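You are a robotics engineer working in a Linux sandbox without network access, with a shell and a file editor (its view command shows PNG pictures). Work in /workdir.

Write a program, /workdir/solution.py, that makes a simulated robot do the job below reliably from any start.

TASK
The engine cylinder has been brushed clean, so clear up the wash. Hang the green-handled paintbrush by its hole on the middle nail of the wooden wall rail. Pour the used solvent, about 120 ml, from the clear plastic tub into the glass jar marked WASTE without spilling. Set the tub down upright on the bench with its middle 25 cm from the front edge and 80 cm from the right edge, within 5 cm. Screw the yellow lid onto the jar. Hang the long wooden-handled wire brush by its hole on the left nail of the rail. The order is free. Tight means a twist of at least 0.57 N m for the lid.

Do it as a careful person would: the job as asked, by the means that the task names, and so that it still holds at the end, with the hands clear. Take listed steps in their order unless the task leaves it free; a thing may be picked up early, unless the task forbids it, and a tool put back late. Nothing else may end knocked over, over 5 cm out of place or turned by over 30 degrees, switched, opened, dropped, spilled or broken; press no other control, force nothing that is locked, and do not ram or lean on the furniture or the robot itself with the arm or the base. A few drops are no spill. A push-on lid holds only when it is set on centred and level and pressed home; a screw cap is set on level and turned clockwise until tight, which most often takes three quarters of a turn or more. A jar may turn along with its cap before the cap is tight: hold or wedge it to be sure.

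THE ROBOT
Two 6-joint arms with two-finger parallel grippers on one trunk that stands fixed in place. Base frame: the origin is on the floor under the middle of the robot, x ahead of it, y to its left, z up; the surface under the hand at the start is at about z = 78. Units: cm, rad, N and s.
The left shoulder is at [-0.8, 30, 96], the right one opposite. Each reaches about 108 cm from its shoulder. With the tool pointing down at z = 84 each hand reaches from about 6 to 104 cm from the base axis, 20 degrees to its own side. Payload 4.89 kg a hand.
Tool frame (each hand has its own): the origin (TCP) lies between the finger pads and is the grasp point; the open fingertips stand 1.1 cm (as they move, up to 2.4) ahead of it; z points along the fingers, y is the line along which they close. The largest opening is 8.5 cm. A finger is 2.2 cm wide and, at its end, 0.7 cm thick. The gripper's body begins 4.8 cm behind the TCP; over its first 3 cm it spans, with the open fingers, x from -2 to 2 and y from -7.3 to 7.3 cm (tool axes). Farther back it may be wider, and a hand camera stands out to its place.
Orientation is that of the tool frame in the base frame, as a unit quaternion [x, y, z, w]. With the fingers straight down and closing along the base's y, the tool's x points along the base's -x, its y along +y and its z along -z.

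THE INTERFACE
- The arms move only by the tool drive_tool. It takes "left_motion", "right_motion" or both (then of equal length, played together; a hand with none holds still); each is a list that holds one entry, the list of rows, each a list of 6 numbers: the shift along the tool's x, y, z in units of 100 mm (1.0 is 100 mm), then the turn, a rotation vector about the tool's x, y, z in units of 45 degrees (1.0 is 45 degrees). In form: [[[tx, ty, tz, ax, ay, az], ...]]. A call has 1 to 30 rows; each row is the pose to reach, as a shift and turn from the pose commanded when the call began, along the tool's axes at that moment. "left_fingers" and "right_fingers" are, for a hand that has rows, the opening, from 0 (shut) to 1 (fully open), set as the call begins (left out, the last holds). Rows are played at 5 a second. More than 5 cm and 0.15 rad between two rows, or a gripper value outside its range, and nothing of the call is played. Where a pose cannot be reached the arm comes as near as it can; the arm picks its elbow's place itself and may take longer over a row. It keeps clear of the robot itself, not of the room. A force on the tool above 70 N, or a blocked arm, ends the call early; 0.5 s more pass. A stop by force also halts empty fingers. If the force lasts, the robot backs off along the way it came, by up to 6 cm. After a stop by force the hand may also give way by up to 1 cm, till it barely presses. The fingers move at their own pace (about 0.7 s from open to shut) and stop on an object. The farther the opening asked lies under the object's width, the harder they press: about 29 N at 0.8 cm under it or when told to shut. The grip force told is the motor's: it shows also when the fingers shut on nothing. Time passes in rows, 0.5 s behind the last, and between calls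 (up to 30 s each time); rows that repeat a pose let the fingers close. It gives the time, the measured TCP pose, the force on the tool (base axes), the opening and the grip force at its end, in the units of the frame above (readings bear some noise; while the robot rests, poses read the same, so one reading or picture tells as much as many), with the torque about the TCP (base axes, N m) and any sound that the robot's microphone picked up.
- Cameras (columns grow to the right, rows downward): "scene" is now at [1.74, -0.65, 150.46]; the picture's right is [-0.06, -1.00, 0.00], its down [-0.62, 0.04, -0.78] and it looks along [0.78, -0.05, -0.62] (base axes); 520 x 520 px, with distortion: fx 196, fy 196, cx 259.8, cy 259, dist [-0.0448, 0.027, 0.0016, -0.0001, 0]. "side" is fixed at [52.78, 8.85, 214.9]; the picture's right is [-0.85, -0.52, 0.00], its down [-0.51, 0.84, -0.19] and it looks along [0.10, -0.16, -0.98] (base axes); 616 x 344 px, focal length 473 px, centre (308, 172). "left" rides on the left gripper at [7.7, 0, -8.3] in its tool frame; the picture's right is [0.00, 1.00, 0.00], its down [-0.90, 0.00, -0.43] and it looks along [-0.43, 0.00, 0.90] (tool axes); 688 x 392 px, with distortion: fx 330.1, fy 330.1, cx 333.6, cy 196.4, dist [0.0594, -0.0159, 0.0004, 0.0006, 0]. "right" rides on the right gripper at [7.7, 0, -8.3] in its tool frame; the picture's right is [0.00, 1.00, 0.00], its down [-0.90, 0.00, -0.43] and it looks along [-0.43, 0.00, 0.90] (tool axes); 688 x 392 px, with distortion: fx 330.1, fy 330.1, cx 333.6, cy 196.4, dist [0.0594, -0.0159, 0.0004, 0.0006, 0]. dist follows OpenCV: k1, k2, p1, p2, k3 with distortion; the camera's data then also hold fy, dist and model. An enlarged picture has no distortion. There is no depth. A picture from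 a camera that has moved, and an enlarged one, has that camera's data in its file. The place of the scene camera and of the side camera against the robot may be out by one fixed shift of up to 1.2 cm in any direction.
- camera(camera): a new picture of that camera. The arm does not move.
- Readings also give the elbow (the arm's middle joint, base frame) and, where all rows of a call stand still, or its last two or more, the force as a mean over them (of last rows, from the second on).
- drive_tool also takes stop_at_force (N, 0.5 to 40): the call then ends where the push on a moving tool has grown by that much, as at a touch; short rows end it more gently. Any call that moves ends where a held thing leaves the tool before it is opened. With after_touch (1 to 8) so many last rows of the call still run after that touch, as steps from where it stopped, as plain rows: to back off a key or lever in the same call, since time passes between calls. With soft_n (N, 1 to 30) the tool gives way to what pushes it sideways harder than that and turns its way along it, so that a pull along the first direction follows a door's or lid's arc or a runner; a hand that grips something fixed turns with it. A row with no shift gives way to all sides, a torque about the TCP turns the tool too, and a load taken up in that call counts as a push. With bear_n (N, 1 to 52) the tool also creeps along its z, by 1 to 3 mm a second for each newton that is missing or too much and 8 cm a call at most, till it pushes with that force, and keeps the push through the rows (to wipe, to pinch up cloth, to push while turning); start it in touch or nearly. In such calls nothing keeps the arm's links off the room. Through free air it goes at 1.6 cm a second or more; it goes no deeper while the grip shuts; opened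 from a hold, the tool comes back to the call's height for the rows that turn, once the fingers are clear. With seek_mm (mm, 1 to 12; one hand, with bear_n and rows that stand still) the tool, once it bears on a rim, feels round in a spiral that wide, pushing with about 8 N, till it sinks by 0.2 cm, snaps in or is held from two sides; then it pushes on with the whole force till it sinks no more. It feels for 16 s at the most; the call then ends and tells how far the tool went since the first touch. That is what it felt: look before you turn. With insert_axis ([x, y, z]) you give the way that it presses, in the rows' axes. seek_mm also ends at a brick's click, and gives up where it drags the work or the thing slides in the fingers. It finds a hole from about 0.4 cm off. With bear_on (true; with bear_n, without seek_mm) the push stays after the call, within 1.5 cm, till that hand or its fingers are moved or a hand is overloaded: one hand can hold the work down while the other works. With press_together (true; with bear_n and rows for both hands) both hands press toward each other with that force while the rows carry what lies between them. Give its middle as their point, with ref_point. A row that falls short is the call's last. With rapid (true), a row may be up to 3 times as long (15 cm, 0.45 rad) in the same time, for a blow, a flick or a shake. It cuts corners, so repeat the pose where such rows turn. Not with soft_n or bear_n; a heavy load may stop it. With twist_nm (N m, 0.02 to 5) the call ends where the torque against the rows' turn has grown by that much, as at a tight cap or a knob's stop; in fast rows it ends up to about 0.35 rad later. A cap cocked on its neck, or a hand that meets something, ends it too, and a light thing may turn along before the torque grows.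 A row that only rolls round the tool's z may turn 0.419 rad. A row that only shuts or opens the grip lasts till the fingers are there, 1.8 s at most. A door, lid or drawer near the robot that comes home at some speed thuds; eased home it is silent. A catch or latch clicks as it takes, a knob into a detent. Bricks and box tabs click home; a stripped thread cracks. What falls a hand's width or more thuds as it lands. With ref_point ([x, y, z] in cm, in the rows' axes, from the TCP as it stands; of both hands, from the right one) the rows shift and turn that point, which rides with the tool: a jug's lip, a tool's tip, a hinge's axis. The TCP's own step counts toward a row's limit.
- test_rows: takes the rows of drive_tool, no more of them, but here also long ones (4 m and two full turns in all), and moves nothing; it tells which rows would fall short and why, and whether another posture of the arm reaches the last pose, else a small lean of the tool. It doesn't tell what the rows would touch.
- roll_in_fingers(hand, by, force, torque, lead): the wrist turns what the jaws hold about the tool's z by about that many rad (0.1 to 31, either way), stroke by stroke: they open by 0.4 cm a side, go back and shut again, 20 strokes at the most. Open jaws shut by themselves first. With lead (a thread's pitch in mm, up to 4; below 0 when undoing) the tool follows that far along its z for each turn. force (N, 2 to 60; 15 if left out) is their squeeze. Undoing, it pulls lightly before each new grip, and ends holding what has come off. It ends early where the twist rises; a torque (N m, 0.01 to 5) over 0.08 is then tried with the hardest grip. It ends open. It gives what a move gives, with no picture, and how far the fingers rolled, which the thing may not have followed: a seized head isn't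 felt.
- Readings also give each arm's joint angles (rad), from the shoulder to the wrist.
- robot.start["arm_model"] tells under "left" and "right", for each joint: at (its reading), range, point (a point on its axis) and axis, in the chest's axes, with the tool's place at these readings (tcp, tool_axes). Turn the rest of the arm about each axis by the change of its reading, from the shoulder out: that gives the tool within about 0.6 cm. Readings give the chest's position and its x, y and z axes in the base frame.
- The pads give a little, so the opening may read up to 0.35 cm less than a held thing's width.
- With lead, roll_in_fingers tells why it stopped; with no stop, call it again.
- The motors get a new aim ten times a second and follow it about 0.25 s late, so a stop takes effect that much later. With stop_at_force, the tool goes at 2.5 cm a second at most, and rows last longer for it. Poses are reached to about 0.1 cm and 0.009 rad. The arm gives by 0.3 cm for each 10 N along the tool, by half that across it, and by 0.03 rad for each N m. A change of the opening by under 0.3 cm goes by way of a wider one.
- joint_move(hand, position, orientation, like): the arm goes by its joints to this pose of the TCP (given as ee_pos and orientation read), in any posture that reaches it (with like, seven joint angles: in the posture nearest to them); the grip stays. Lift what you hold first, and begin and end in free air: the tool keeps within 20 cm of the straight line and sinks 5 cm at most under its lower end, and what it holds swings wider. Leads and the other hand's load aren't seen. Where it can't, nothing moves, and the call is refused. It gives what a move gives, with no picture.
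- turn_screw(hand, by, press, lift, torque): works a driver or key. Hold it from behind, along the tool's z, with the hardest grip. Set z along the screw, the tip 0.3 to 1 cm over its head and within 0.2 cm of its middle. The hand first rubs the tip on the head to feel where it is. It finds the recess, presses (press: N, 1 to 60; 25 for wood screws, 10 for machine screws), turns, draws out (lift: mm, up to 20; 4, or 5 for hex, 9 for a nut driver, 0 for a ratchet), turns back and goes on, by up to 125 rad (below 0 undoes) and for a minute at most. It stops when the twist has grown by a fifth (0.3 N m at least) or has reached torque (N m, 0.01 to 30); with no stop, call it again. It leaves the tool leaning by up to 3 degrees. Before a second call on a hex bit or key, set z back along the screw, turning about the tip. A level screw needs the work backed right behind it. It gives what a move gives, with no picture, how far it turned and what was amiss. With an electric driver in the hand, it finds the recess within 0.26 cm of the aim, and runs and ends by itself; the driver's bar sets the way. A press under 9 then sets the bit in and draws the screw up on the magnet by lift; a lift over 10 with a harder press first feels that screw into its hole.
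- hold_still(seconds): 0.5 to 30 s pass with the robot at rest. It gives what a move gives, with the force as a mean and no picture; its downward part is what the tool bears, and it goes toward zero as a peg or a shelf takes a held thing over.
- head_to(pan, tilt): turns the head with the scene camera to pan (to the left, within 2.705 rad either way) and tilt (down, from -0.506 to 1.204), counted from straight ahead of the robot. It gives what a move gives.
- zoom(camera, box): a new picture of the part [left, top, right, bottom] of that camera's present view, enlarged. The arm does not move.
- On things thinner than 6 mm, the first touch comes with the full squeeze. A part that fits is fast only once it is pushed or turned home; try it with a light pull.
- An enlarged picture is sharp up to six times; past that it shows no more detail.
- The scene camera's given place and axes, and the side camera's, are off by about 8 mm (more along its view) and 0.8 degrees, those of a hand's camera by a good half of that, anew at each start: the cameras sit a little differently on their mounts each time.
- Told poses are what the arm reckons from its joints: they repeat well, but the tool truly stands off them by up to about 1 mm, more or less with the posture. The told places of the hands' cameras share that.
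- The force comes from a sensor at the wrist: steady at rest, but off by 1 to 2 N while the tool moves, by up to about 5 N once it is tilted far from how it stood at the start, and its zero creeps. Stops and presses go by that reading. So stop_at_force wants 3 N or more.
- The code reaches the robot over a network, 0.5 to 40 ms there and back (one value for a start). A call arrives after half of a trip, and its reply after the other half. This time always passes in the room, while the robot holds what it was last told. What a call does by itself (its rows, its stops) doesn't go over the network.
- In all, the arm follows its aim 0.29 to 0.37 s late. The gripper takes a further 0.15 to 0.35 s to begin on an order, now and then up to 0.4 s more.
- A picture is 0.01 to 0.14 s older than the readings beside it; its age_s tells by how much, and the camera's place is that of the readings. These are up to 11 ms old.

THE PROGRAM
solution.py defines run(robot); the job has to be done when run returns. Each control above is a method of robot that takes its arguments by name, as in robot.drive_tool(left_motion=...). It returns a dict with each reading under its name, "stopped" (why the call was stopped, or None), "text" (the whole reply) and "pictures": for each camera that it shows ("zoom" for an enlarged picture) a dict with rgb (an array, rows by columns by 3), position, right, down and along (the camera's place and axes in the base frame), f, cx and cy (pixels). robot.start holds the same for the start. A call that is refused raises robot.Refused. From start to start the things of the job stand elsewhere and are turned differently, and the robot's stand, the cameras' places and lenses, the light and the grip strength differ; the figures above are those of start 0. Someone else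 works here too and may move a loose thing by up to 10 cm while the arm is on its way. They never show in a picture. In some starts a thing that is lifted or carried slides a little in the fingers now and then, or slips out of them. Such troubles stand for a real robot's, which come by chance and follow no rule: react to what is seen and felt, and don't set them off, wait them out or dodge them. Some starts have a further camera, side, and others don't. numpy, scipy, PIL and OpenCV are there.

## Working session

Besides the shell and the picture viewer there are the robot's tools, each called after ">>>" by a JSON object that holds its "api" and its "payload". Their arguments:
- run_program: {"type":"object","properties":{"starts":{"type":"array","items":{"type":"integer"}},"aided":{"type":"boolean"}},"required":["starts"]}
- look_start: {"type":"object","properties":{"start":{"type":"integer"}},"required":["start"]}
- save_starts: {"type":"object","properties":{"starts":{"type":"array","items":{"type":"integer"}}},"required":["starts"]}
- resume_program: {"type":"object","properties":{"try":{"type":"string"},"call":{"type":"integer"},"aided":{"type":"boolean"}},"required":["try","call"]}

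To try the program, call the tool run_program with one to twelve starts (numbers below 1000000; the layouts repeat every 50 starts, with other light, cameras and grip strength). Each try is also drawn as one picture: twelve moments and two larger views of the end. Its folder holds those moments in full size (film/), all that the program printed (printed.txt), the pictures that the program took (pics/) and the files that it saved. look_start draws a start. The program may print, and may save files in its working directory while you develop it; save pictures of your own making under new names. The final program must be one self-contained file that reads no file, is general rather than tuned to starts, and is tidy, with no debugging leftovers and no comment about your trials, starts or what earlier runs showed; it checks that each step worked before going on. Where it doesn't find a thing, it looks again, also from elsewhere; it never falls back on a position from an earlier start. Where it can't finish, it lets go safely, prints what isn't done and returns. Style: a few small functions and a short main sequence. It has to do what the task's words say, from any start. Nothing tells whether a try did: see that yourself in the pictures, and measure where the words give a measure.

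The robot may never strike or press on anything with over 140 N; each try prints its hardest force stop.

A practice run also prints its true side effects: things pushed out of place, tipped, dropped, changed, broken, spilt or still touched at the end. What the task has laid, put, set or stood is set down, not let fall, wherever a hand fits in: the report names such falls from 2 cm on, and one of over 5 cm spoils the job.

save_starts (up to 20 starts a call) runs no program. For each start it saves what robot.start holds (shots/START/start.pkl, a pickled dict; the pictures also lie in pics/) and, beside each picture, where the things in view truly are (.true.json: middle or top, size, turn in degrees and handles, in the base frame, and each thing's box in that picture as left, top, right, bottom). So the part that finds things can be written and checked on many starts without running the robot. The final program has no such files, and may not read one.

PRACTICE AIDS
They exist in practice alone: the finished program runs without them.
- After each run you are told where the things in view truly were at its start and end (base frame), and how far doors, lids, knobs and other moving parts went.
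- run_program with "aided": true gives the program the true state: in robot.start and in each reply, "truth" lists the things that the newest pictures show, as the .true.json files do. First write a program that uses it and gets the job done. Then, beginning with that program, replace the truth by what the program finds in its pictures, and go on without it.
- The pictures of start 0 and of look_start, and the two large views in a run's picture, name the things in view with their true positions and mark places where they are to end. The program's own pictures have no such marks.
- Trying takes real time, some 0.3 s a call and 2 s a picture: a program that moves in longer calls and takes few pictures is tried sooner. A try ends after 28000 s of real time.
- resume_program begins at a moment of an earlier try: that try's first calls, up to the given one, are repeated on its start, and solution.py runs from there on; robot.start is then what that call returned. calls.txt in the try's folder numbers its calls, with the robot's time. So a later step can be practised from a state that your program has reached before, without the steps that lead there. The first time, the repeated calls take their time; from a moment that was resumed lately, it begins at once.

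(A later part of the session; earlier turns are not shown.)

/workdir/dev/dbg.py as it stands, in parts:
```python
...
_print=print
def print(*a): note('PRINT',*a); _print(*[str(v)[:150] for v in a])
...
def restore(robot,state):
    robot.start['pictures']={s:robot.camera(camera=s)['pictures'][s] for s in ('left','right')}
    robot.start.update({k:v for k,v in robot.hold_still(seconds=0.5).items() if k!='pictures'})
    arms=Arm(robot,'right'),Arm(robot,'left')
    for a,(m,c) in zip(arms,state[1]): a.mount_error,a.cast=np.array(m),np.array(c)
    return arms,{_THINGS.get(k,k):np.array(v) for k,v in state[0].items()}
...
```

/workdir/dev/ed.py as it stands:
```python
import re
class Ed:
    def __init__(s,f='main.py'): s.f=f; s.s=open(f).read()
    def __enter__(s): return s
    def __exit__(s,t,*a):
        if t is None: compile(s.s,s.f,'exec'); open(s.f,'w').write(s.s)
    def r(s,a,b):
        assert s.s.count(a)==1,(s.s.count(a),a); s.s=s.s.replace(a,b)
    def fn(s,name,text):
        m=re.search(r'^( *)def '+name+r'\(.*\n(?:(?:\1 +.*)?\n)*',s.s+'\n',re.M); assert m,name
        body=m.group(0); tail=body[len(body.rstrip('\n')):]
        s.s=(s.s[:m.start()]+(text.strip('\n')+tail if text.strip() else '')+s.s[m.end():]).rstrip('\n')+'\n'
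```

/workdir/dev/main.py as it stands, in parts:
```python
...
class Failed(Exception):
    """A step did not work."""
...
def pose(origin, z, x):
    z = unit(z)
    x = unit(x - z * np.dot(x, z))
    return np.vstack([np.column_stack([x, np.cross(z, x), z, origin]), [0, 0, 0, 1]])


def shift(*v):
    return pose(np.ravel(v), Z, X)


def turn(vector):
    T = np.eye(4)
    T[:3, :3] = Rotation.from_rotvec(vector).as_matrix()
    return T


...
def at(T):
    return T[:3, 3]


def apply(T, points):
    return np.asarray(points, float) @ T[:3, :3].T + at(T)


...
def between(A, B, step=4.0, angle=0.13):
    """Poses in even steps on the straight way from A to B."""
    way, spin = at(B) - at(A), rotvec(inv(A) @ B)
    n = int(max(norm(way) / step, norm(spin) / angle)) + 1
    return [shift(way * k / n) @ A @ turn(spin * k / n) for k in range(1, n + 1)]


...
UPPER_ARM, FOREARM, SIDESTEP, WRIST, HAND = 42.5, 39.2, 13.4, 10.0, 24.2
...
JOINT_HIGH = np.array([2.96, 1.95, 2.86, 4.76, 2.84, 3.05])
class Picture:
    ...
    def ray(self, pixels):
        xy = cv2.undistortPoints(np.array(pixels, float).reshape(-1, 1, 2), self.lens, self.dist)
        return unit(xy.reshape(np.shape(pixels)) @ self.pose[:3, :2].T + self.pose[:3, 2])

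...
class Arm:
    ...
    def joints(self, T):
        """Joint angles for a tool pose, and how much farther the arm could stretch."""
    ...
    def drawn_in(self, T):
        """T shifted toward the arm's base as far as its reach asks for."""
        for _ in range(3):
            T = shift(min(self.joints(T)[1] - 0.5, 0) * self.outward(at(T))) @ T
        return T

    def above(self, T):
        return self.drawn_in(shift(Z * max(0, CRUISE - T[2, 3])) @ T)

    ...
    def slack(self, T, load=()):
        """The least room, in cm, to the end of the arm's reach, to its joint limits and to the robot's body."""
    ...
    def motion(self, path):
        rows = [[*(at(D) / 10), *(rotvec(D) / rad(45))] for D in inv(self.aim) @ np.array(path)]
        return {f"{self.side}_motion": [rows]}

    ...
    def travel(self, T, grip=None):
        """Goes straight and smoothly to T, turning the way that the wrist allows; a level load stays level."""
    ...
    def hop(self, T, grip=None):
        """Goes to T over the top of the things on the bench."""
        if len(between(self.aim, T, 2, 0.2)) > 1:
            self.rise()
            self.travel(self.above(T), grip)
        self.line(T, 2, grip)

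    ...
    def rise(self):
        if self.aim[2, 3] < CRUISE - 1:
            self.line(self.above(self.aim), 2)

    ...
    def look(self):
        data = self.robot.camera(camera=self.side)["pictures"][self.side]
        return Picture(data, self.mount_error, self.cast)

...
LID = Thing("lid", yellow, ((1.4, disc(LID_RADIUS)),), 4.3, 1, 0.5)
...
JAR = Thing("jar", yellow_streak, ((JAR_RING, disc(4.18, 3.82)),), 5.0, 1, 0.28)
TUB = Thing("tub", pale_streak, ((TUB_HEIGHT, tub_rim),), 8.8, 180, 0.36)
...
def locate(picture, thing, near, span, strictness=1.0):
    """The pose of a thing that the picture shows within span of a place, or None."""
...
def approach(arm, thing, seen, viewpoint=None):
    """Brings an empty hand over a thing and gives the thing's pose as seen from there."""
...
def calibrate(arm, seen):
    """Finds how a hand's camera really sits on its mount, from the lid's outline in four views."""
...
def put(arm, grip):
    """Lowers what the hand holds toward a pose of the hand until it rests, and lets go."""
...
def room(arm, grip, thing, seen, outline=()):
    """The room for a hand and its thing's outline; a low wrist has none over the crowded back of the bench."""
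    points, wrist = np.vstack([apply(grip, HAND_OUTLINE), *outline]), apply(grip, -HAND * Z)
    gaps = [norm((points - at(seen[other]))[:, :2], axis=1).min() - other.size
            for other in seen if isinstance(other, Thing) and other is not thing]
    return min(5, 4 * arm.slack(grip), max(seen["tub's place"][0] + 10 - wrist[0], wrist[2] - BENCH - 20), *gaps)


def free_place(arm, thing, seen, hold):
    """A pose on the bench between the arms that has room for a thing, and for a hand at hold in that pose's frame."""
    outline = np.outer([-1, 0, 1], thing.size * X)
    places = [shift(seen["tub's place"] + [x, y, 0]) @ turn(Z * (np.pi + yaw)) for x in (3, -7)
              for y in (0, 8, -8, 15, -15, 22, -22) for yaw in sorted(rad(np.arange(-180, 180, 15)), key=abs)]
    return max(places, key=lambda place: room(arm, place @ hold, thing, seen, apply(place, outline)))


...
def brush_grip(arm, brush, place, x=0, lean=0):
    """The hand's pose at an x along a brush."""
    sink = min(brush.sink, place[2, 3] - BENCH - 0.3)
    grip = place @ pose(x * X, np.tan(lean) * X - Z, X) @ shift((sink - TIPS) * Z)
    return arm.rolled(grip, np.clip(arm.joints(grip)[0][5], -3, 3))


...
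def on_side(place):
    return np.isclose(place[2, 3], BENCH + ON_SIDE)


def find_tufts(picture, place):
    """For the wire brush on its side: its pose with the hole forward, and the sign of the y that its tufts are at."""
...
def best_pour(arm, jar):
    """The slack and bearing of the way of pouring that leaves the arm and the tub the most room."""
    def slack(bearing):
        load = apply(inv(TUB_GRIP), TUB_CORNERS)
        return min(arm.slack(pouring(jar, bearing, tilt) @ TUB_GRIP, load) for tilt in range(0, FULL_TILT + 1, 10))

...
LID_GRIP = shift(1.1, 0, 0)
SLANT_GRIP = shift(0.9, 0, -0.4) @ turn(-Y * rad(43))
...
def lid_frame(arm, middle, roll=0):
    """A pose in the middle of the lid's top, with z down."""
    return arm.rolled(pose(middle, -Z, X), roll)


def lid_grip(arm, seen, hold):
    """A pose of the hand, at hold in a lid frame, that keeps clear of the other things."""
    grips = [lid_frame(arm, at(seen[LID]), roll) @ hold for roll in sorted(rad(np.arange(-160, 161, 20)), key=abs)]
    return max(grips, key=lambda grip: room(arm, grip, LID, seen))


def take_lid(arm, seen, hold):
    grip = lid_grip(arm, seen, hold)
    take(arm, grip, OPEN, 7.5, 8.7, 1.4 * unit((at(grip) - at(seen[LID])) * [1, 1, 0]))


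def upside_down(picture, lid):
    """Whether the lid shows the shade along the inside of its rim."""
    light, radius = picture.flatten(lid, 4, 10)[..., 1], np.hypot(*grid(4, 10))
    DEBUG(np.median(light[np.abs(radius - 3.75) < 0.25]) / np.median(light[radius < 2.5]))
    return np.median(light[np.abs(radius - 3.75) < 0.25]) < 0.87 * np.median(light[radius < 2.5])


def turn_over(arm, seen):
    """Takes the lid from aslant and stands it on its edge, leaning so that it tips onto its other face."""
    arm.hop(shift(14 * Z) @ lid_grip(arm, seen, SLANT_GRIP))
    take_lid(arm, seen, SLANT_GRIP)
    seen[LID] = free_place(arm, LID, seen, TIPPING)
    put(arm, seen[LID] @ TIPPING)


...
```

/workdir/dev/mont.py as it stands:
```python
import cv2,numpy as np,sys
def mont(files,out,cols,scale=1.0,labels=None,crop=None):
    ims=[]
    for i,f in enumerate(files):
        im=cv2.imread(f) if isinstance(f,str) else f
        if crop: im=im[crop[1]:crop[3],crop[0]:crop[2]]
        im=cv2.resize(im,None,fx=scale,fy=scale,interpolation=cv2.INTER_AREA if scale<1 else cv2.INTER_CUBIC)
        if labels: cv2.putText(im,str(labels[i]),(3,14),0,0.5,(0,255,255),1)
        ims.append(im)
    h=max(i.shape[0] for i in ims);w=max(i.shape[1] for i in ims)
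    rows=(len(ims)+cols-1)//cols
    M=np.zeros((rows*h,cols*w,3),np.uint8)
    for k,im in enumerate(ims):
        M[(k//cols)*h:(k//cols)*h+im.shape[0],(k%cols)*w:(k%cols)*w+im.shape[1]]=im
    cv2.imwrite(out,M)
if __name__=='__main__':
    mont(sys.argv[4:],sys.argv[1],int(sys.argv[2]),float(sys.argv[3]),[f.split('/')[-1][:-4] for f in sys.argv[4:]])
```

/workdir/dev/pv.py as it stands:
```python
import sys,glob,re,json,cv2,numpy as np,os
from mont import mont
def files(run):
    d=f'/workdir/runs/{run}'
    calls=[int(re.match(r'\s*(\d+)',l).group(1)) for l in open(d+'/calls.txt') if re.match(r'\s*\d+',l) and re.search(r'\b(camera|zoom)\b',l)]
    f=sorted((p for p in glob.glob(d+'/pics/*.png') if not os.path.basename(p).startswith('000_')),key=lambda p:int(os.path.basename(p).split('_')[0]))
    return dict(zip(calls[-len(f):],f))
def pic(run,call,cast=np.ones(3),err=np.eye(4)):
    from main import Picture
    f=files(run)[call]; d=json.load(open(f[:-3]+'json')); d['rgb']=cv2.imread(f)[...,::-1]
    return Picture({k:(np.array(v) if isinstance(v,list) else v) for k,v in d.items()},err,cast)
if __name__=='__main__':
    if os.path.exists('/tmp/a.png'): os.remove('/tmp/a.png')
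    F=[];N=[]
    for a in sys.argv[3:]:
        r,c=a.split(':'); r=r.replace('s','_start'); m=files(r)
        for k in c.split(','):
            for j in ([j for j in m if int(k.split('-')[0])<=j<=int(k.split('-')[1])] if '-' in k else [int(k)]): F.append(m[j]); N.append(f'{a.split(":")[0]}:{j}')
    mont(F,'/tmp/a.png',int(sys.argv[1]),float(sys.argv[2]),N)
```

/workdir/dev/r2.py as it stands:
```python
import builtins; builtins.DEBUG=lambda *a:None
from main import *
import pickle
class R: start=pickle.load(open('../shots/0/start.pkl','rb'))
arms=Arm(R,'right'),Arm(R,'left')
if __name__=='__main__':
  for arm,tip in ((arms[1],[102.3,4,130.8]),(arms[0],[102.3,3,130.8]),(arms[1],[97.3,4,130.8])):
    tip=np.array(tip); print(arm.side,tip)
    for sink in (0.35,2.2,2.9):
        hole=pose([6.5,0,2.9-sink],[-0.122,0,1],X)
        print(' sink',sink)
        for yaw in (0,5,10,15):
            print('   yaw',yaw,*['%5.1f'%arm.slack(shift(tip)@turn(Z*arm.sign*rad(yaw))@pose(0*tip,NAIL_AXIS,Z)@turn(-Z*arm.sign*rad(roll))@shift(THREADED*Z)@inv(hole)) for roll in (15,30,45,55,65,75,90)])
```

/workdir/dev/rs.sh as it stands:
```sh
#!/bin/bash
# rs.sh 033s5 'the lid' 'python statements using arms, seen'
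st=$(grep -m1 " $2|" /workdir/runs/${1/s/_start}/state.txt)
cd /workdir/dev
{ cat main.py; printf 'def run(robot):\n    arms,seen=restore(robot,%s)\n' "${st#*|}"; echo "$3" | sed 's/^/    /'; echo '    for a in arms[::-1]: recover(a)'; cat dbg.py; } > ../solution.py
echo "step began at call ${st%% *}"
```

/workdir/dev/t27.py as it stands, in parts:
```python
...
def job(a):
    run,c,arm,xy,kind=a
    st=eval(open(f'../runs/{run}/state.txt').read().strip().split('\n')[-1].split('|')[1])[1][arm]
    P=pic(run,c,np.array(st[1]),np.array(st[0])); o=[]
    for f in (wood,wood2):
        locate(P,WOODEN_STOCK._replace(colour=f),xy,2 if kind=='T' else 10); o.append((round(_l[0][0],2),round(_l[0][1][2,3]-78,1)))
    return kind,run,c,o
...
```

```bash
cd /workdir/dev; python3 - <<'E'
from pv import *
for r in ('071_start245','071_start250'):
    m=files(r)
    print(r)
    for c,f in m.items():
        if (r.endswith('245') and 255<c<345) or (r.endswith('250') and 115<c<235):
            d=json.load(open(f[:-3]+'json')); print(' ',c,os.path.basename(f),np.round(d['position']),np.round(d['along'],1))
E
```

```text
071_start245
  264 309_right.png [ 38.  -1. 120.] [ 0.3  0.3 -0.9]
  265 310_right.png [ 38.  -1. 120.] [ 0.3  0.3 -0.9]
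  268 314_right.png [ 53. -33. 120.] [ 0.4 -0.  -0.9]
  271 317_right.png [ 33. -22. 104.] [ 0.4  0.1 -0.9]
  272 318_right.png [ 33. -22. 104.] [ 0.4  0.1 -0.9]
  284 331_right.png [ 53. -32. 120.] [ 0.4 -0.  -0.9]
  287 334_right.png [ 33. -22. 104.] [ 0.4  0.1 -0.9]
  291 338_right.png [ 31. -22. 130.] [ 0.4  0.1 -0.9]
  294 341_right.png [ 31. -29. 128.] [ 0.4 -0.  -0.9]
  297 344_right.png [ 55. -28. 128.] [ 0.4 -0.  -0.9]
  300 347_right.png [ 25. -17. 128.] [ 0.4  0.2 -0.9]
  303 350_right.png [ 21. -18. 104.] [ 0.3 -0.3 -0.9]
  304 351_right.png [ 21. -18. 104.] [ 0.3 -0.3 -0.9]
  315 363_right.png [ 53. -32. 120.] [ 0.4 -0.  -0.9]
  318 366_right.png [ 20. -18. 104.] [ 0.3 -0.3 -0.9]
  319 367_right.png [ 20. -18. 104.] [ 0.3 -0.3 -0.9]
  330 379_right.png [ 53. -32. 120.] [ 0.4 -0.  -0.9]
  333 382_right.png [ 20. -18. 104.] [ 0.3 -0.3 -0.9]
  334 383_right.png [ 20. -18. 104.] [ 0.3 -0.3 -0.9]
071_start250
  119 150_left.png [ 68.   5. 104.] [-0.   0.3 -0.9]
  139 173_left.png [ 70.   4. 124.] [1.  0.  0.3]
  141 175_zoom.png [ 71.   1. 131.] [1.  0.  0.3]
  143 177_zoom.png [ 71.   7. 131.] [1.  0.  0.3]
  148 183_left.png [ 67.  34. 118.] [ 0.  -0.4 -0.9]
  151 186_left.png [ 57.  18. 132.] [ 0.4 -0.1 -0.9]
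  154 190_left.png [ 83.  20. 116.] [ 0.1 -0.4 -0.9]
  157 193_left.png [ 82.  14. 116.] [ 0.  -0.4 -0.9]
  167 204_left.png [ 70.   4. 124.] [1.  0.  0.3]
  169 207_zoom.png [ 71.   1. 131.] [1.  0.  0.3]
  171 209_zoom.png [ 71.   7. 131.] [1.  0.  0.3]
  176 214_right.png [ 88. -29. 116.] [-0.   0.4 -0.9]
  186 226_left.png [ 70.   4. 124.] [1.  0.  0.3]
  188 228_zoom.png [ 71.   1. 131.] [1.  0.  0.3]
  190 230_zoom.png [ 71.   7. 131.] [1.  0.  0.3]
  195 235_right.png [ 88. -29. 116.] [-0.   0.4 -0.9]
  205 246_left.png [ 70.   4. 124.] [1.  0.  0.3]
  207 249_zoom.png [ 71.   1. 131.] [1.  0.  0.3]
  209 251_zoom.png [ 71.   7. 131.] [1.  0.  0.3]
  214 256_right.png [ 88. -29. 116.] [-0.   0.4 -0.9]
  224 267_left.png [ 70.   4. 124.] [1.  0.  0.3]
  226 269_zoom.png [ 71.   1. 131.] [1.  0.  0.3]
  228 272_zoom.png [ 71.   7. 131.] [1.  0.  0.3]
  233 277_right.png [ 88. -29. 116.] [-0.   0.4 -0.9]
```

```bash
cd /workdir/dev; python3 pv.py 2 1 071s245:300,303 071s250:151,154,157,176; sed -n '120,138p;157,166p;176,186p' ../runs/071_start250/calls.txt | tr '\n' ';'; echo; sed -n '303,315p' ../runs/071_start245/calls.txt | tr '\n' ';'
```

```text
120 281.4 s test_rows;121 283.4 s drive_tool;122 287.4 s drive_tool;123 288.3 s drive_tool;124 290.3 s drive_tool;125 292.7 s drive_tool;126 295.9 s drive_tool;127 299.8 s drive_tool;128 305.0 s drive_tool;129 307.4 s drive_tool;130 313.1 s drive_tool;131 315.3 s drive_tool;132 316.9 s drive_tool;133 321.1 s drive_tool;134 322.6 s drive_tool;135 329.2 s drive_tool;136 332.9 s drive_tool;137 339.5 s drive_tool;138 340.3 s drive_tool;157 381.2 s camera;158 390.1 s drive_tool;159 392.3 s drive_tool;160 393.7 s drive_tool;161 395.4 s drive_tool;162 398.4 s drive_tool;163 405.1 s drive_tool;164 407.1 s drive_tool;165 413.7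 s drive_tool;166 414.6 s drive_tool;176 435.5 s camera;177 444.4 s drive_tool;178 446.8 s drive_tool;179 449.9 s drive_tool;180 453.1 s drive_tool;181 459.8 s drive_tool;182 460.8 s drive_tool;183 462.4 s drive_tool;184 469.1 s drive_tool;185 469.9 s drive_tool;186 469.9 s camera;
303 732.7 s camera;304 732.8 s camera;305 734.8 s drive_tool;306 741.5 s drive_tool;307 745.2 s drive_tool;308 746.7 s drive_tool;309 747.6 s drive_tool;310 749.5 s drive_tool;311 755.1 s drive_tool;312 756.8 s drive_tool;313 761.1 s drive_tool;314 762.4 s drive_tool;315 762.4 s camera;
```

View /tmp/a.png

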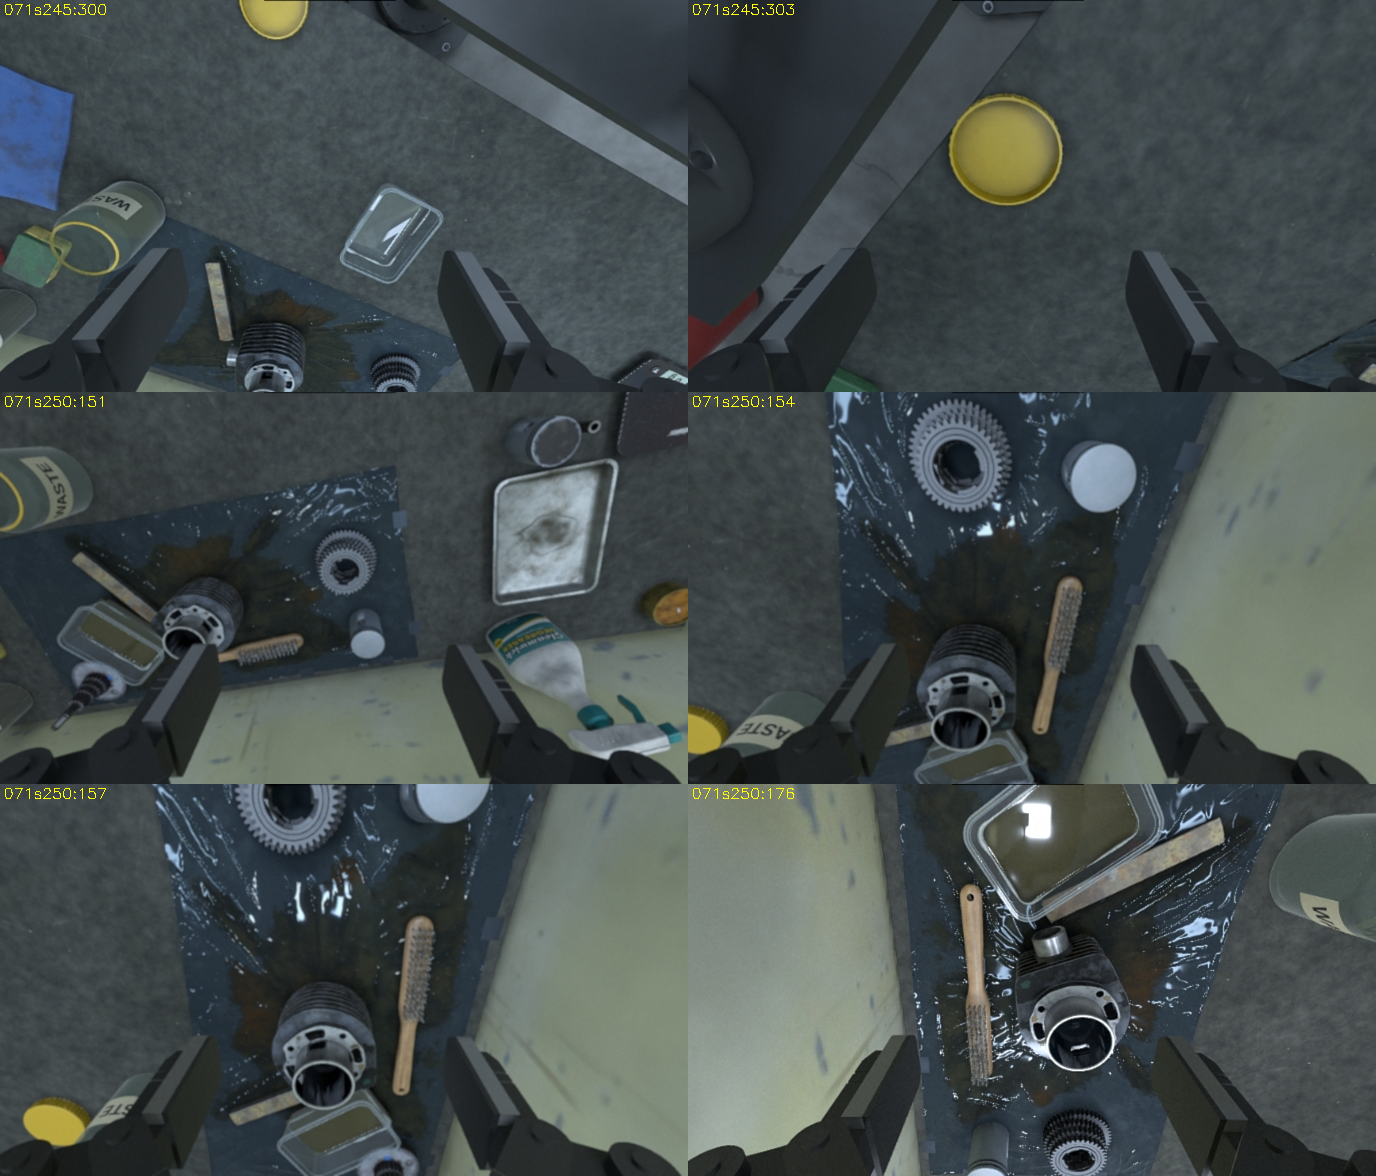

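```bash
cd /workdir/dev; cat > /tmp/t.py <<'E'
def run(robot):
    arms,seen=restore(robot,({"tub's place":[47.2,5,78],'jar':shift(64.1,-33.5,90.4).tolist(),'tub':shift(47.1,5.1,83.5).tolist(),'lid':shift(26.5,-21,79.4).tolist()},[]))
    a=arms[0]; a.cast=np.array([.93,1.02,1.05])
    seen[LID]=locate(a.look(),LID,at(seen[LID]),13); print(at(seen[LID]))
    for hold in (SLANT_GRIP,LID_GRIP):
        for roll in range(-160,161,40):
            g=lid_frame(a,at(seen[LID]),rad(roll))@hold
            r=room(a,g,LID,seen); sl=[round(a.slack(shift(z*Z)@g),1) for z in (0,7,14,24)]
            if min(sl)<-3: print(roll,sl); continue
            try:
                a.rise(); a.travel(a.above(g))
                t=robot.test_rows(**a.motion(between(a.aim,g)))['text']
            except Failed as e: t=str(e)
            _print(roll,round(r,1),sl,apply(g,-HAND*Z).round(),a.joints(g)[0],t[:230])
E
cat main.py /tmp/t.py dbg.py | sed 's/np.float64//' > ../solution.py
```

```text
(no output)
```

>>> {"api": "resume_program", "payload": {"try": "071_start245", "call": 304}}

```text
start 245: the program ran to its end; ended at 790 s after 36 calls; force stops 0; side effects: none; picture: runs/072_start245/film.png
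truly, at the start (base frame, cm): pale bristled brush middle [79.3, -17.4, 84.1], turned 54.0 degrees; middle nail top [99.5, 3.0, 130.4], turned -90.0 degrees; wash tub middle [84.7, -17.8, 80.7], turned -144.0 degrees; waste jar middle [64.1, -33.5, 84.9], turned -65.0 degrees; wash bench top [62.3, 5.0, 78.0], turned -90.0 degrees; wire brush middle [49.2, 26.6, 80.0], turned -125.0 degrees; left nail top [99.5, 14.0, 130.4], turned -90.0 degrees
truly, at the end (base frame, cm): pale bristled brush middle [99.4, 2.9, 122.8], turned -165.0 degrees; middle nail top [99.5, 3.0, 130.4], turned -90.0 degrees; wash tub middle [47.1, 5.1, 80.7], turned 180.0 degrees; waste jar middle [64.1, -33.5, 84.9], turned -65.0 degrees; wash bench top [62.3, 5.0, 78.0], turned -90.0 degrees; wire brush middle [100.2, 14.0, 117.7], turned -177.0 degrees; left nail top [99.5, 14.0, 130.4], turned -90.0 degrees; lid middle [25.7, -24.7, 78.7], turned -64.0 degrees; vice jaw middle [21.9, -64.0, 85.0], slid to 0.0 (shut 0.0, open 8.0); parts scale tare button middle [49.9, 69.5, 79.9], slid to -0.0 (shut 0.0, open 0.2)
truly, parts that move: parts scale tare button slides from 0 (shut) to 2 (open) mm: -0 at the start, -0 to -0 on the way, -0 at the end; vice jaw slides from 0 (shut) to 80 (open) mm: 0 at the start, 0 to 0 on the way, 0 at the end; vice screw bar turns from 0 (shut) to 200 (open) degrees: 0 at the start, 0 to 0 on the way, 0 at the end
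.63  1.57 -2.14] right hand would fall short: row 7 (row 7: the arm would meet the robot's body; short by 2.3 cm and 0.0 rad; no clear posture reaches the last pose from here; it does with the tool turned by [0.175, -0.192, 0.0] rad about the base
-80 2.7 [np.float64(0.7), np.float64(2.8), np.float64(2.8), np.float64(2.8)] [ 25. -26. 104.] [ 0.14 -0.21  2.83  2.62  1.57 -1.45] right hand would fall short: row 7 (row 7: the arm would meet the robot's body; short by 3.4 cm and 0.0 rad; no clear posture reaches the last pose from here; it does with the tool turned by [0.0, -0.262, 0.0] rad about the base a
-40 1.9 [np.float64(0.5), np.float64(0.8), np.float64(0.8), np.float64(0.8)] [ 24. -26. 104.] [ 0.15 -0.22  2.84  2.61  1.57 -0.73] right hand would fall short: row 6, 7 (row 6: the arm would meet the robot's body; short by 0.3 cm and 0.0 rad; no clear posture reaches the last pose from here; it does with the tool turned by [-0.262, -0.035, 0.0] rad about the 
0 [np.float64(-3.1), np.float64(-3.1), np.float64(-3.1), np.float64(-3.1)]
40 -7.5 [np.float64(-1.9), np.float64(-1.9), np.float64(-1.9), np.float64(-1.9)] [ 24. -24. 104.] [ 0.22 -0.19  2.82  2.63  1.57  0.73] right hand would fall short: row 7 (row 7: the arm would meet the robot's body; short by 2.8 cm and 0.0 rad; no clear posture reaches the last pose from here; it does with the tool turned by [-0.227, 0.122, 0.0] rad about the base
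80 5.0 [np.float64(1.2), np.float64(2.4), np.float64(2.4), np.float64(2.4)] [ 24. -24. 104.] [ 0.24 -0.16  2.8   2.64  1.57  1.45] right hand would fall short: row 7 (row 7: the arm would meet the robot's body; short by 1.6 cm and 0.0 rad; no clear posture reaches the last pose from here; it does with the tool turned by [-0.087, 0.244, 0.0] rad about the base
120 5 [np.float64(1.5), np.float64(3.2), np.float64(3.2), np.float64(3.2)] [ 25. -24. 104.] [ 0.23 -0.14  2.78  2.65  1.57  2.14] right hand would fall short: row 7 (row 7: the arm would meet the robot's body; short by 0.6 cm and 0.0 rad; no clear posture reaches the last pose from here; it does with the tool turned by [0.087, 0.244, 0.0] rad about the base 
160 5 [np.float64(1.6), np.float64(3.8), np.float64(3.8), np.float64(3.8)] [ 26. -24. 104.] [ 0.2  -0.13  2.78  2.65  1.57  2.81] right hand would fall short: row 7 (row 7: the arm would meet the robot's body; short by 0.3 cm and 0.0 rad; no clear posture reaches the last pose from here; it does with the tool turned by [0.262, -0.07, 0.0] rad about the base
```

```bash
cd /workdir/runs/072_start245; sed 's/np.float64//g' printed.txt | cut -c1-240 | head -14
```

```text
[ 24.81 -24.81  79.4 ]
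-160 3.8 [(1.0), (1.0), (1.0), (1.0)] [ 42. -28.  97.] [ 0.03  0.2   2.39  1.85  1.44 -3.  ] every row is in reach
-120 5 [(4.6), (6.4), (6.4), (6.4)] [ 36. -38.  97.] [-0.32  0.03  2.63  1.98  1.21 -2.73] every row is in reach
-80 -6.5 [(-1.6), (1.6), (3.0), (3.0)] [ 25. -42.  97.] [-0.79 -0.45  2.94  1.9   1.08 -2.53] right hand would fall short: row 1, 2, 3, 4, 5, 6, 7 (row 1: the arm would meet the robot's body; short by 3.5 cm and 0.0 rad; no clear posture re
-40 [(-10.9), (-8.2), (-8.2), (-8.2)]
0 [(-38.2), (-14.3), (-14.3), (-14.3)]
40 [(-12.4), (-12.4), (-12.4), (-12.4)]
80 [(-3.3), (-3.3), (-3.3), (-3.3)]
120 5 [(6.5), (7.8), (7.8), (7.8)] [31. -8. 97.] [0.61 0.26 2.33 1.95 1.98 2.66] right hand would fall short: row 13, 14, 15, 16, 17, 18, 19, 20, 21, 22 (row 13: joint 6 at its end (1 is at the shoulder); short by 0.8 cm and 0.105 rad; anot
160 4.3 [(1.1), (1.1), (1.1), (1.1)] [ 40. -16.  97.] [0.34 0.27 2.28 1.82 1.71 3.  ] right hand would fall short: row 1, 2, 3, 4, 5, 6, 7, 8, 9, 10, 11, 12, 13, 14, 15, 16 (row 1: the arm would meet the robot's body; short by 1.5 cm and 0.
-160 5 [(1.4), (3.7), (3.9), (3.9)] [ 26. -25. 104.] [ 0.17 -0.15  2.79  2.64  1.57 -2.81] right hand would fall short: row 7 (row 7: the arm would meet the robot's body; short by 1.0 cm and 0.0 rad; no clear posture reaches the last pose f
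-120 4.1 [(1.0), (3.5), (3.5), (3.5)] [ 26. -26. 104.] [ 0.14 -0.18  2.81  2.63  1.57 -2.14] right hand would fall short: row 7 (row 7: the arm would meet the robot's body; short by 2.3 cm and 0.0 rad; no clear posture reaches the last pose
-80 2.7 [(0.7), (2.8), (2.8), (2.8)] [ 25. -26. 104.] [ 0.14 -0.21  2.83  2.62  1.57 -1.45] right hand would fall short: row 7 (row 7: the arm would meet the robot's body; short by 3.4 cm and 0.0 rad; no clear posture reaches the last pose 
-40 1.9 [(0.5), (0.8), (0.8), (0.8)] [ 24. -26. 104.] [ 0.15 -0.22  2.84  2.61  1.57 -0.73] right hand would fall short: row 6, 7 (row 6: the arm would meet the robot's body; short by 0.3 cm and 0.0 rad; no clear posture reaches the last po
```

View /workdir/runs/072_start245/film.png

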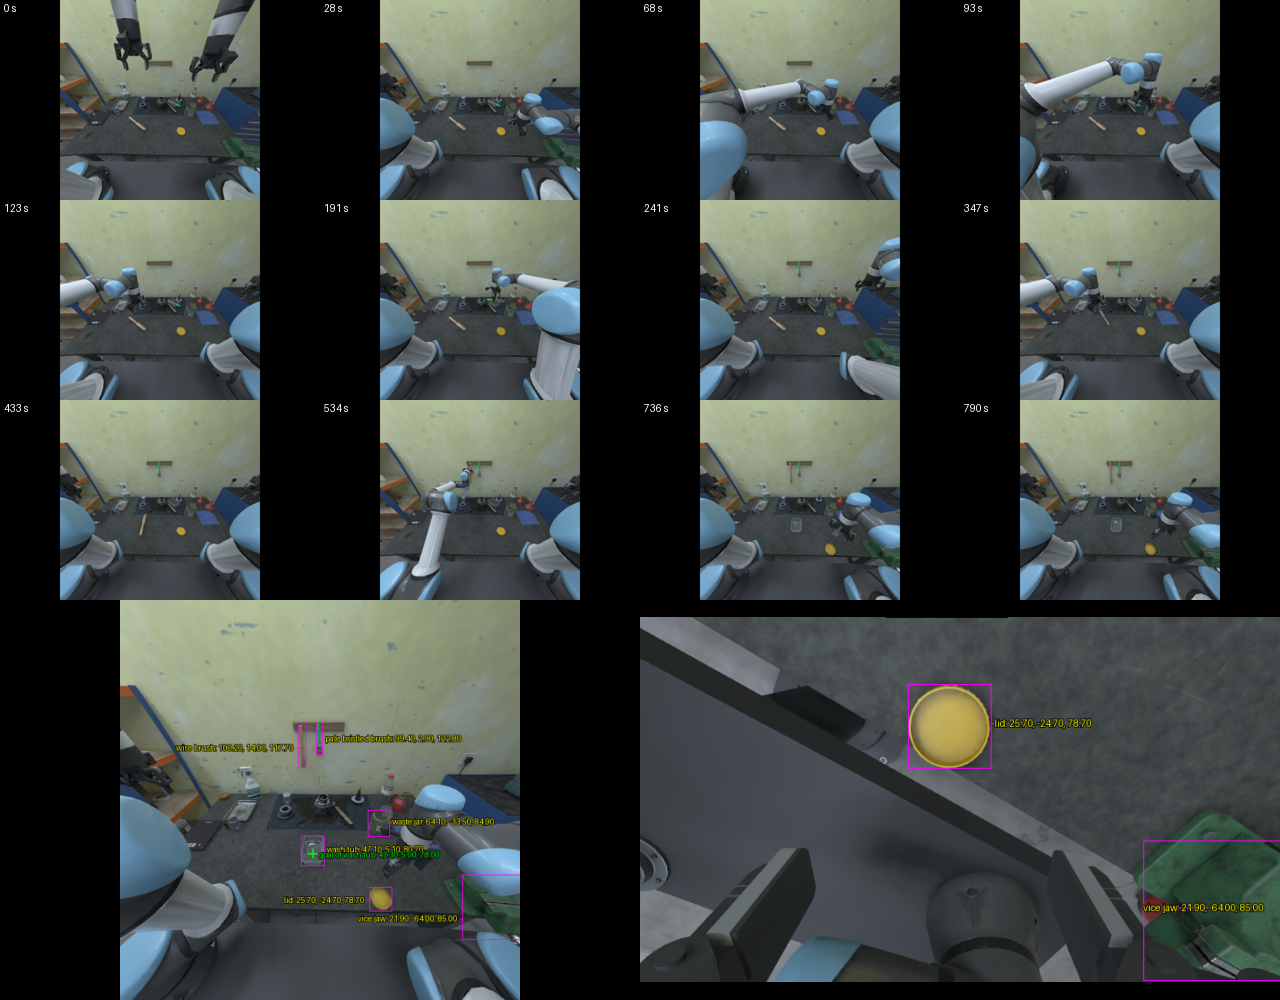

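```bash
cd /workdir/dev; python3 - <<'E'
from ed import Ed
with Ed() as e:
    e.r("JOINT_HIGH = np.array([2.96, 1.95, 2.86,","JOINT_HIGH = np.array([2.96, 1.95, 2.77,")
    e.r("""    arm.travel(shift(aside + 7 * Z) @ grip, opening)
    arm.misses += 1
""","""    arm.misses += 1
    arm.travel(shift(aside + 7 * Z) @ grip, opening)
""")
    e.r('''def take(arm, grip,''','''def pick(arm, options, merits):
    """The way of gripping with the most merit; after each miss of the hand, another of those that will do."""
    fair = np.flatnonzero(np.array(merits) >= min(max(merits), 1))
    return options[fair[int(arm.misses * 0.618 % 1 * len(fair))] if arm.misses else np.argmax(merits)]


def take(arm, grip,''')
    e.r("((2, 2), (-6, 4), (8, 2.3))","((2, 2), (-6, 4), (-11, 4), (9, 2.3))")
    e.r("""    for arm in sorted(arms, key=lambda arm: arm.sign * seen[thing][1, 3]) if thing in seen else arms:
""","""    for arm in sorted(arms, key=lambda arm: (arm.misses // 3, thing in seen and arm.sign * seen[thing][1, 3])):
""")
    e.fn("lay_out",'''
def lay_out(arm, brush, seen):
    """Lays a brush where either arm reaches it; one on its side, if held by its handle, is tipped onto its tufts."""
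    place, tufts = seen[brush.thing], 0
    if on_side(place):
        brush, (place, tufts) = brush._replace(sink=0.5), find_tufts(arm.look(), place)
    ways = [(brush_grip(arm, brush, place @ shift(x, 1.35 * tufts * (x < 0), 0) @ turn(Z * angle), 0, lean), x, width)
            for x, width in brush.holds for lean in rad([0, 20, -20, 35, -35]) for angle in (0, np.pi)]
    grip, x, width = pick(arm, ways, [min(arm.slack(T), arm.slack(shift(7 * Z) @ T), 3) for T, _, _ in ways])
    hold = shift(3.5 * Z) @ turn(-X * rad(70) * tufts * (x > 0)) @ inv(place) @ grip
    goal = free_place(arm, brush.thing, seen, hold)
    arm.travel(arm.above(grip), width + 2)
    take(arm, grip, width + 2, 0.8, width + 1)
    put(arm, goal @ hold)
    seen[brush.thing] = goal
''')
    e.r("    return max(grips, key=lambda grip: room(arm, grip, LID, seen))\n","    return pick(arm, grips, [room(arm, grip, LID, seen) for grip in grips])\n")
    e.r("""TIPPING = pose(4.8 * Z, -Z, X) @ turn(Y * rad(76))
""","""LAYING = pose(1.4 * Z, -Z, X) @ SLANT_GRIP              # the hand over a place on the bench, with the lid flat
TIPPING = pose(4.8 * Z, -Z, X) @ turn(Y * rad(76))    # with the lid on edge, about to tip onto its other face
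""".replace("SLANT_GRIP              #","SLANT_GRIP            #"))
    e.fn("turn_over",'''
def move_lid(arm, seen, hold):
    """Takes the lid from aslant and puts it on a free place, with the hand at hold over that place."""
    arm.hop(shift(14 * Z) @ lid_grip(arm, seen, SLANT_GRIP))
    take_lid(arm, seen, SLANT_GRIP)
    seen[LID] = free_place(arm, LID, seen, hold)
    put(arm, seen[LID] @ hold)
''')
    e.r("""    approach(arm, LID, seen, lambda _: shift(16 * Z) @ lid_grip(arm, seen, LID_GRIP))
    if upside_down(arm.look(), seen[LID]):
        turn_over(arm, seen)
        raise Failed("it lay upside down")
""","""    approach(arm, LID, seen, lambda _: arm.drawn_in(shift(16 * Z) @ lid_grip(arm, seen, LID_GRIP)))
    flipped = upside_down(arm.look(), seen[LID])
    if flipped or arm.slack(lid_grip(arm, seen, LID_GRIP)) < 0.8:
        move_lid(arm, seen, TIPPING if flipped else LAYING)
        raise Failed("it lay awkwardly and had to be laid out first")
""")
    e.r("    for _ in range(14):\n        try:\n            step(","    for _ in range(20):\n        try:\n            step(")
E
awk 'length>120' main.py; cat > /tmp/c.py <<'E'
import sys; sys.path.insert(0,'/workdir/dev')
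from r2 import *
import main
a=arms[0]
print('pour slack/bearing old vs new')
for x in (33,38,43,48,55):
    row=[]
    for y in (-55,-47,-40,-33,-25,-15):
        o=[]
        for lim in (2.86,2.77):
            main.JOINT_HIGH[2]=lim; s,b=best_pour(a,shift(x,y,90.4)); o.append(f'{s:.1f}/{np.degrees(b):.0f}')
        row.append(' '.join(o))
    print(x,' | '.join(row))
print('lid: slack top / slant')
for x in (25,29,33,37,45,60,70):
    row=[]
    for y in (-55,-42,-33,-25,-10,10,30,45):
        seen={"tub's place":np.array([47.2,0,78]),JAR:shift(60,-20,90.4),TUB:shift(47,0,83.5),LID:shift(x,y,79.4)}
        row.append(f'{a.slack(lid_grip(a,seen,LID_GRIP)):5.1f}/{a.slack(lid_grip(a,seen,SLANT_GRIP)):5.1f}')
    print(x,' | '.join(row))
for h in (LAYING,TIPPING):
    P=free_place(a,LID,seen,h); print(at(P),room(a,P@h,LID,seen))
E
python3 /tmp/c.py
```

```text
pour slack/bearing old vs new
33 2.6/120 2.5/120 | 2.1/130 2.1/130 | 0.9/80 0.9/80 | 0.7/100 0.7/100 | 1.7/110 1.7/110 | 1.1/270 1.1/270
38 5.0/270 5.0/270 | 2.8/260 2.8/260 | 2.7/270 2.7/270 | 4.2/280 4.2/280 | 4.2/280 4.2/280 | 4.0/20 4.0/20
43 9.2/270 8.3/260 | 8.3/260 8.3/260 | 8.1/270 8.1/270 | 8.7/280 8.7/280 | 7.3/280 7.3/280 | 6.8/10 6.8/10
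48 9.9/280 9.0/270 | 9.4/290 8.7/260 | 9.3/300 8.6/270 | 9.1/300 8.7/300 | 9.2/0 8.8/310 | 10.6/10 8.8/10
55 11.4/290 9.8/280 | 11.0/300 10.0/290 | 10.8/310 9.8/300 | 10.9/320 9.9/310 | 11.6/330 10.6/320 | 12.4/340 11.4/340
lid: slack top / slant
25  -1.4/  4.0 |  -3.3/  3.1 |  -2.4/  3.5 |  -0.2/  3.0 |   2.2/  2.4 |   1.8/  2.1 | -11.2/  3.5 | -14.3/  0.1
29   0.3/  1.9 |  -1.5/  4.0 |  -0.6/  1.5 |   1.3/  1.5 |   2.8/  3.4 |   2.6/  2.1 |  -7.9/  3.9 | -10.5/  0.7
33   1.3/  3.8 |   0.6/  1.8 |   1.3/  1.5 |   2.0/  3.6 |   6.5/  3.2 |   5.1/  0.7 |  -4.4/  3.9 |  -6.7/  0.7
37   2.9/  3.4 |   1.6/  3.7 |   2.2/  3.5 |   3.8/  1.4 |   6.6/  2.9 |   6.6/  2.2 |  -0.8/  3.8 |  -2.9/  0.7
45   6.6/  3.2 |   5.8/  3.3 |   6.3/  3.4 |   6.6/  3.1 |   6.6/  2.4 |   6.6/  2.6 |   5.1/  0.9 |  -1.9/  0.6
60   6.6/  2.0 |   6.6/  2.1 |   6.6/  2.1 |   6.6/  1.7 |   6.6/  6.6 |   5.0/  3.8 |   3.4/  0.7 |  -9.0/ -2.6
70   6.6/  1.5 |   6.6/  1.6 |   6.6/  1.5 |   6.6/  1.5 |   6.6/  1.1 |   6.6/  0.9 |  -2.9/  0.2 | -14.7/ -4.7
[ 40.2 -15.   78. ] 5
[ 40.2 -22.   78. ] 4.502263707351176
```

```bash
cd /workdir/dev; python3 - <<'E'
from ed import Ed
with Ed() as e:
    e.r("""        lay_out(near, brush, seen)
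""","""        lay_out(near, brush, seen)
        arm.misses = 0
""")
E
cat > st.py <<'E'
# st.py run dx dy jarx jary : rebuilds state.txt for a try of the final build
import sys
from r2 import *
import main
from pv import files,pic
run=sys.argv[1].replace('s','_start'); dx,dy,jx,jy=map(float,sys.argv[2:6]); m=files(run); calls=sorted(m)
zooms=[c for c in calls if 'zoom' in m[c]]; out=[]
for arm,zs in zip(arms,(zooms[:4],zooms[4:8])):
    own=[c for c in calls if arm.side in m[c].split('/')[-1]]
    g=np.median(pic(run,own[0]).rgb[:250],axis=(0,1)); arm.cast=g/g.mean()
    p=pic(run,max(c for c in own if c<zs[0]),arm.cast); r=p.ray([340,180]); lid=locate(p,LID,at(p.pose)+r*(79-p.pose[2,3])/r[2],13)
    main.approach=lambda *a:lid; arm.travel=lambda *a:None; it=iter(zs); arm.zoom=lambda *a:pic(run,next(it),arm.cast)
    calibrate(arm,{}); out.append((arm.mount_error.round(6).tolist(),arm.cast.tolist()))
seen={'lid':lid.tolist(),'jar':shift(jx,jy,90.4).tolist(),"tub's place":[47+dx,dy,78],'rail':[101.9+dx,-2+dy,130]}
open(f'../runs/{run}/state.txt','w').write(f'0 the wire brush|{(seen,out)!r}\n'+f"0 the lid|{({**seen,'tub':shift(47+dx,dy,83.5).tolist()},out)!r}\n")
print(at(lid),[at(np.array(o[0])) for o in out])
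E
python3 st.py 071s245 0 5 64.1 -33.5; python3 st.py 071s250 0 -5 56.9 -25.2; grep -m1 -o "'rail[^]]*" ../runs/070_start233/state.txt; ./rs.sh 071s245 'the lid' "[recover(a) for a in arms]; attempt('the lid',close_jar,arms,seen)"
```

```text
[ 41.30758021 -20.44078792  79.4       ] [array([0.664446, 0.433255, 0.722621]), array([ 0.621068,  0.116177, -0.282527])]
[ 41.80449116 -29.73078916  79.4       ] [array([-0.671128,  0.184374, -0.089471]), array([ 0.116294,  0.081335, -0.81792 ])]
'rail': [101.89587, -1.95179, 129.64126
step began at call 0
```

>>> {"api": "resume_program", "payload": {"try": "071_start245", "call": 304}}

```text
start 245: the program ran to its end; ended at 1260 s after 245 calls; force stops 0; side effects: none; picture: runs/073_start245/film.png
truly, at the start (base frame, cm): pale bristled brush middle [79.3, -17.4, 84.1], turned 54.0 degrees; middle nail top [99.5, 3.0, 130.4], turned -90.0 degrees; wash tub middle [84.7, -17.8, 80.7], turned -144.0 degrees; waste jar middle [64.1, -33.5, 84.9], turned -65.0 degrees; wash bench top [62.3, 5.0, 78.0], turned -90.0 degrees; wire brush middle [49.2, 26.6, 80.0], turned -125.0 degrees; left nail top [99.5, 14.0, 130.4], turned -90.0 degrees
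truly, at the end (base frame, cm): pale bristled brush middle [99.4, 2.9, 122.8], turned -165.0 degrees; middle nail top [99.5, 3.0, 130.4], turned -90.0 degrees; wash tub middle [47.1, 5.1, 80.7], turned 180.0 degrees; waste jar middle [66.6, -33.1, 84.9], turned -89.0 degrees; wash bench top [62.3, 5.0, 78.0], turned -90.0 degrees; wire brush middle [100.2, 14.0, 117.7], turned -177.0 degrees; left nail top [99.5, 14.0, 130.4], turned -90.0 degrees; vice jaw middle [21.9, -64.0, 85.0], slid to 0.0 (shut 0.0, open 8.0); parts scale tare button middle [49.9, 69.5, 79.9], slid to -0.0 (shut 0.0, open 0.2)
truly, parts that move: vice jaw slides from 0 (shut) to 80 (open) mm: 0 at the start, 0 to 0 on the way, 0 at the end; vice screw bar turns from 0 (shut) to 200 (open) degrees: 0 at the start, 0 to 0 on the way, 0 at the end; parts scale tare button slides from 0 (shut) to 2 (open) mm: -0 at the start, -0 to -0 on the way, -0 at the end
Trouble with the lid: it lay awkwardly and had to be laid out first
Trouble with the lid: the lid did not go over the neck
Could not clear the right hand: the right arm did not get through (stopped in row 16 (right hand): the held thing left the tool; the commanded pose is
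Trouble with the lid: it lay awkwardly and had to be laid out first
```

```bash
cd /workdir/dev; ./rs.sh 071s250 'the wire brush' "[recover(a) for a in arms]; attempt('the wire brush',hang,arms,seen,WIRE_BRUSH)"
```

```text
step began at call 0
```

>>> {"api": "resume_program", "payload": {"try": "071_start250", "call": 136}}

```text
start 250: the program ran to its end; ended at 810 s after 174 calls; force stops 0; side effects: none; picture: runs/074_start250/film.png
truly, at the start (base frame, cm): pale bristled brush middle [79.3, -27.4, 84.1], turned 54.0 degrees; middle nail top [99.5, -7.0, 130.4], turned -90.0 degrees; wash tub middle [84.7, -27.8, 80.7], turned -144.0 degrees; waste jar middle [56.9, -25.2, 84.9], turned 166.0 degrees; wash bench top [62.2, -5.0, 78.0], turned -90.0 degrees; wire brush middle [67.6, 16.3, 80.0], turned 94.0 degrees; left nail top [99.5, 4.0, 130.4], turned -90.0 degrees
truly, at the end (base frame, cm): pale bristled brush middle [99.6, -7.1, 122.8], turned -176.0 degrees; middle nail top [99.5, -7.0, 130.4], turned -90.0 degrees; wash tub middle [84.6, -27.8, 80.7], turned -144.0 degrees; waste jar middle [56.9, -25.2, 84.9], turned 166.0 degrees; wash bench top [62.2, -5.0, 78.0], turned -90.0 degrees; wire brush middle [99.3, 4.1, 117.8], turned 30.0 degrees; left nail top [99.5, 4.0, 130.4], turned -90.0 degrees; vice jaw middle [21.9, -74.0, 85.0], slid to 0.0 (shut 0.0, open 8.0)
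truly, parts that move: parts scale tare button slides from 0 (shut) to 2 (open) mm: -0 at the start, -0 to -0 on the way, -0 at the end; vice jaw slides from 0 (shut) to 80 (open) mm: 0 at the start, 0 to 0 on the way, 0 at the end
Trouble with the wire brush: the fingers met something on their way down
Trouble with the wire brush: the fingers met something on their way down
Trouble with the wire brush: the fingers met something on their way down
Trouble with the wire brush: the left arm did not get through (stopped in row 1 (left hand): the held thing left the tool; the commanded pose is now t
```

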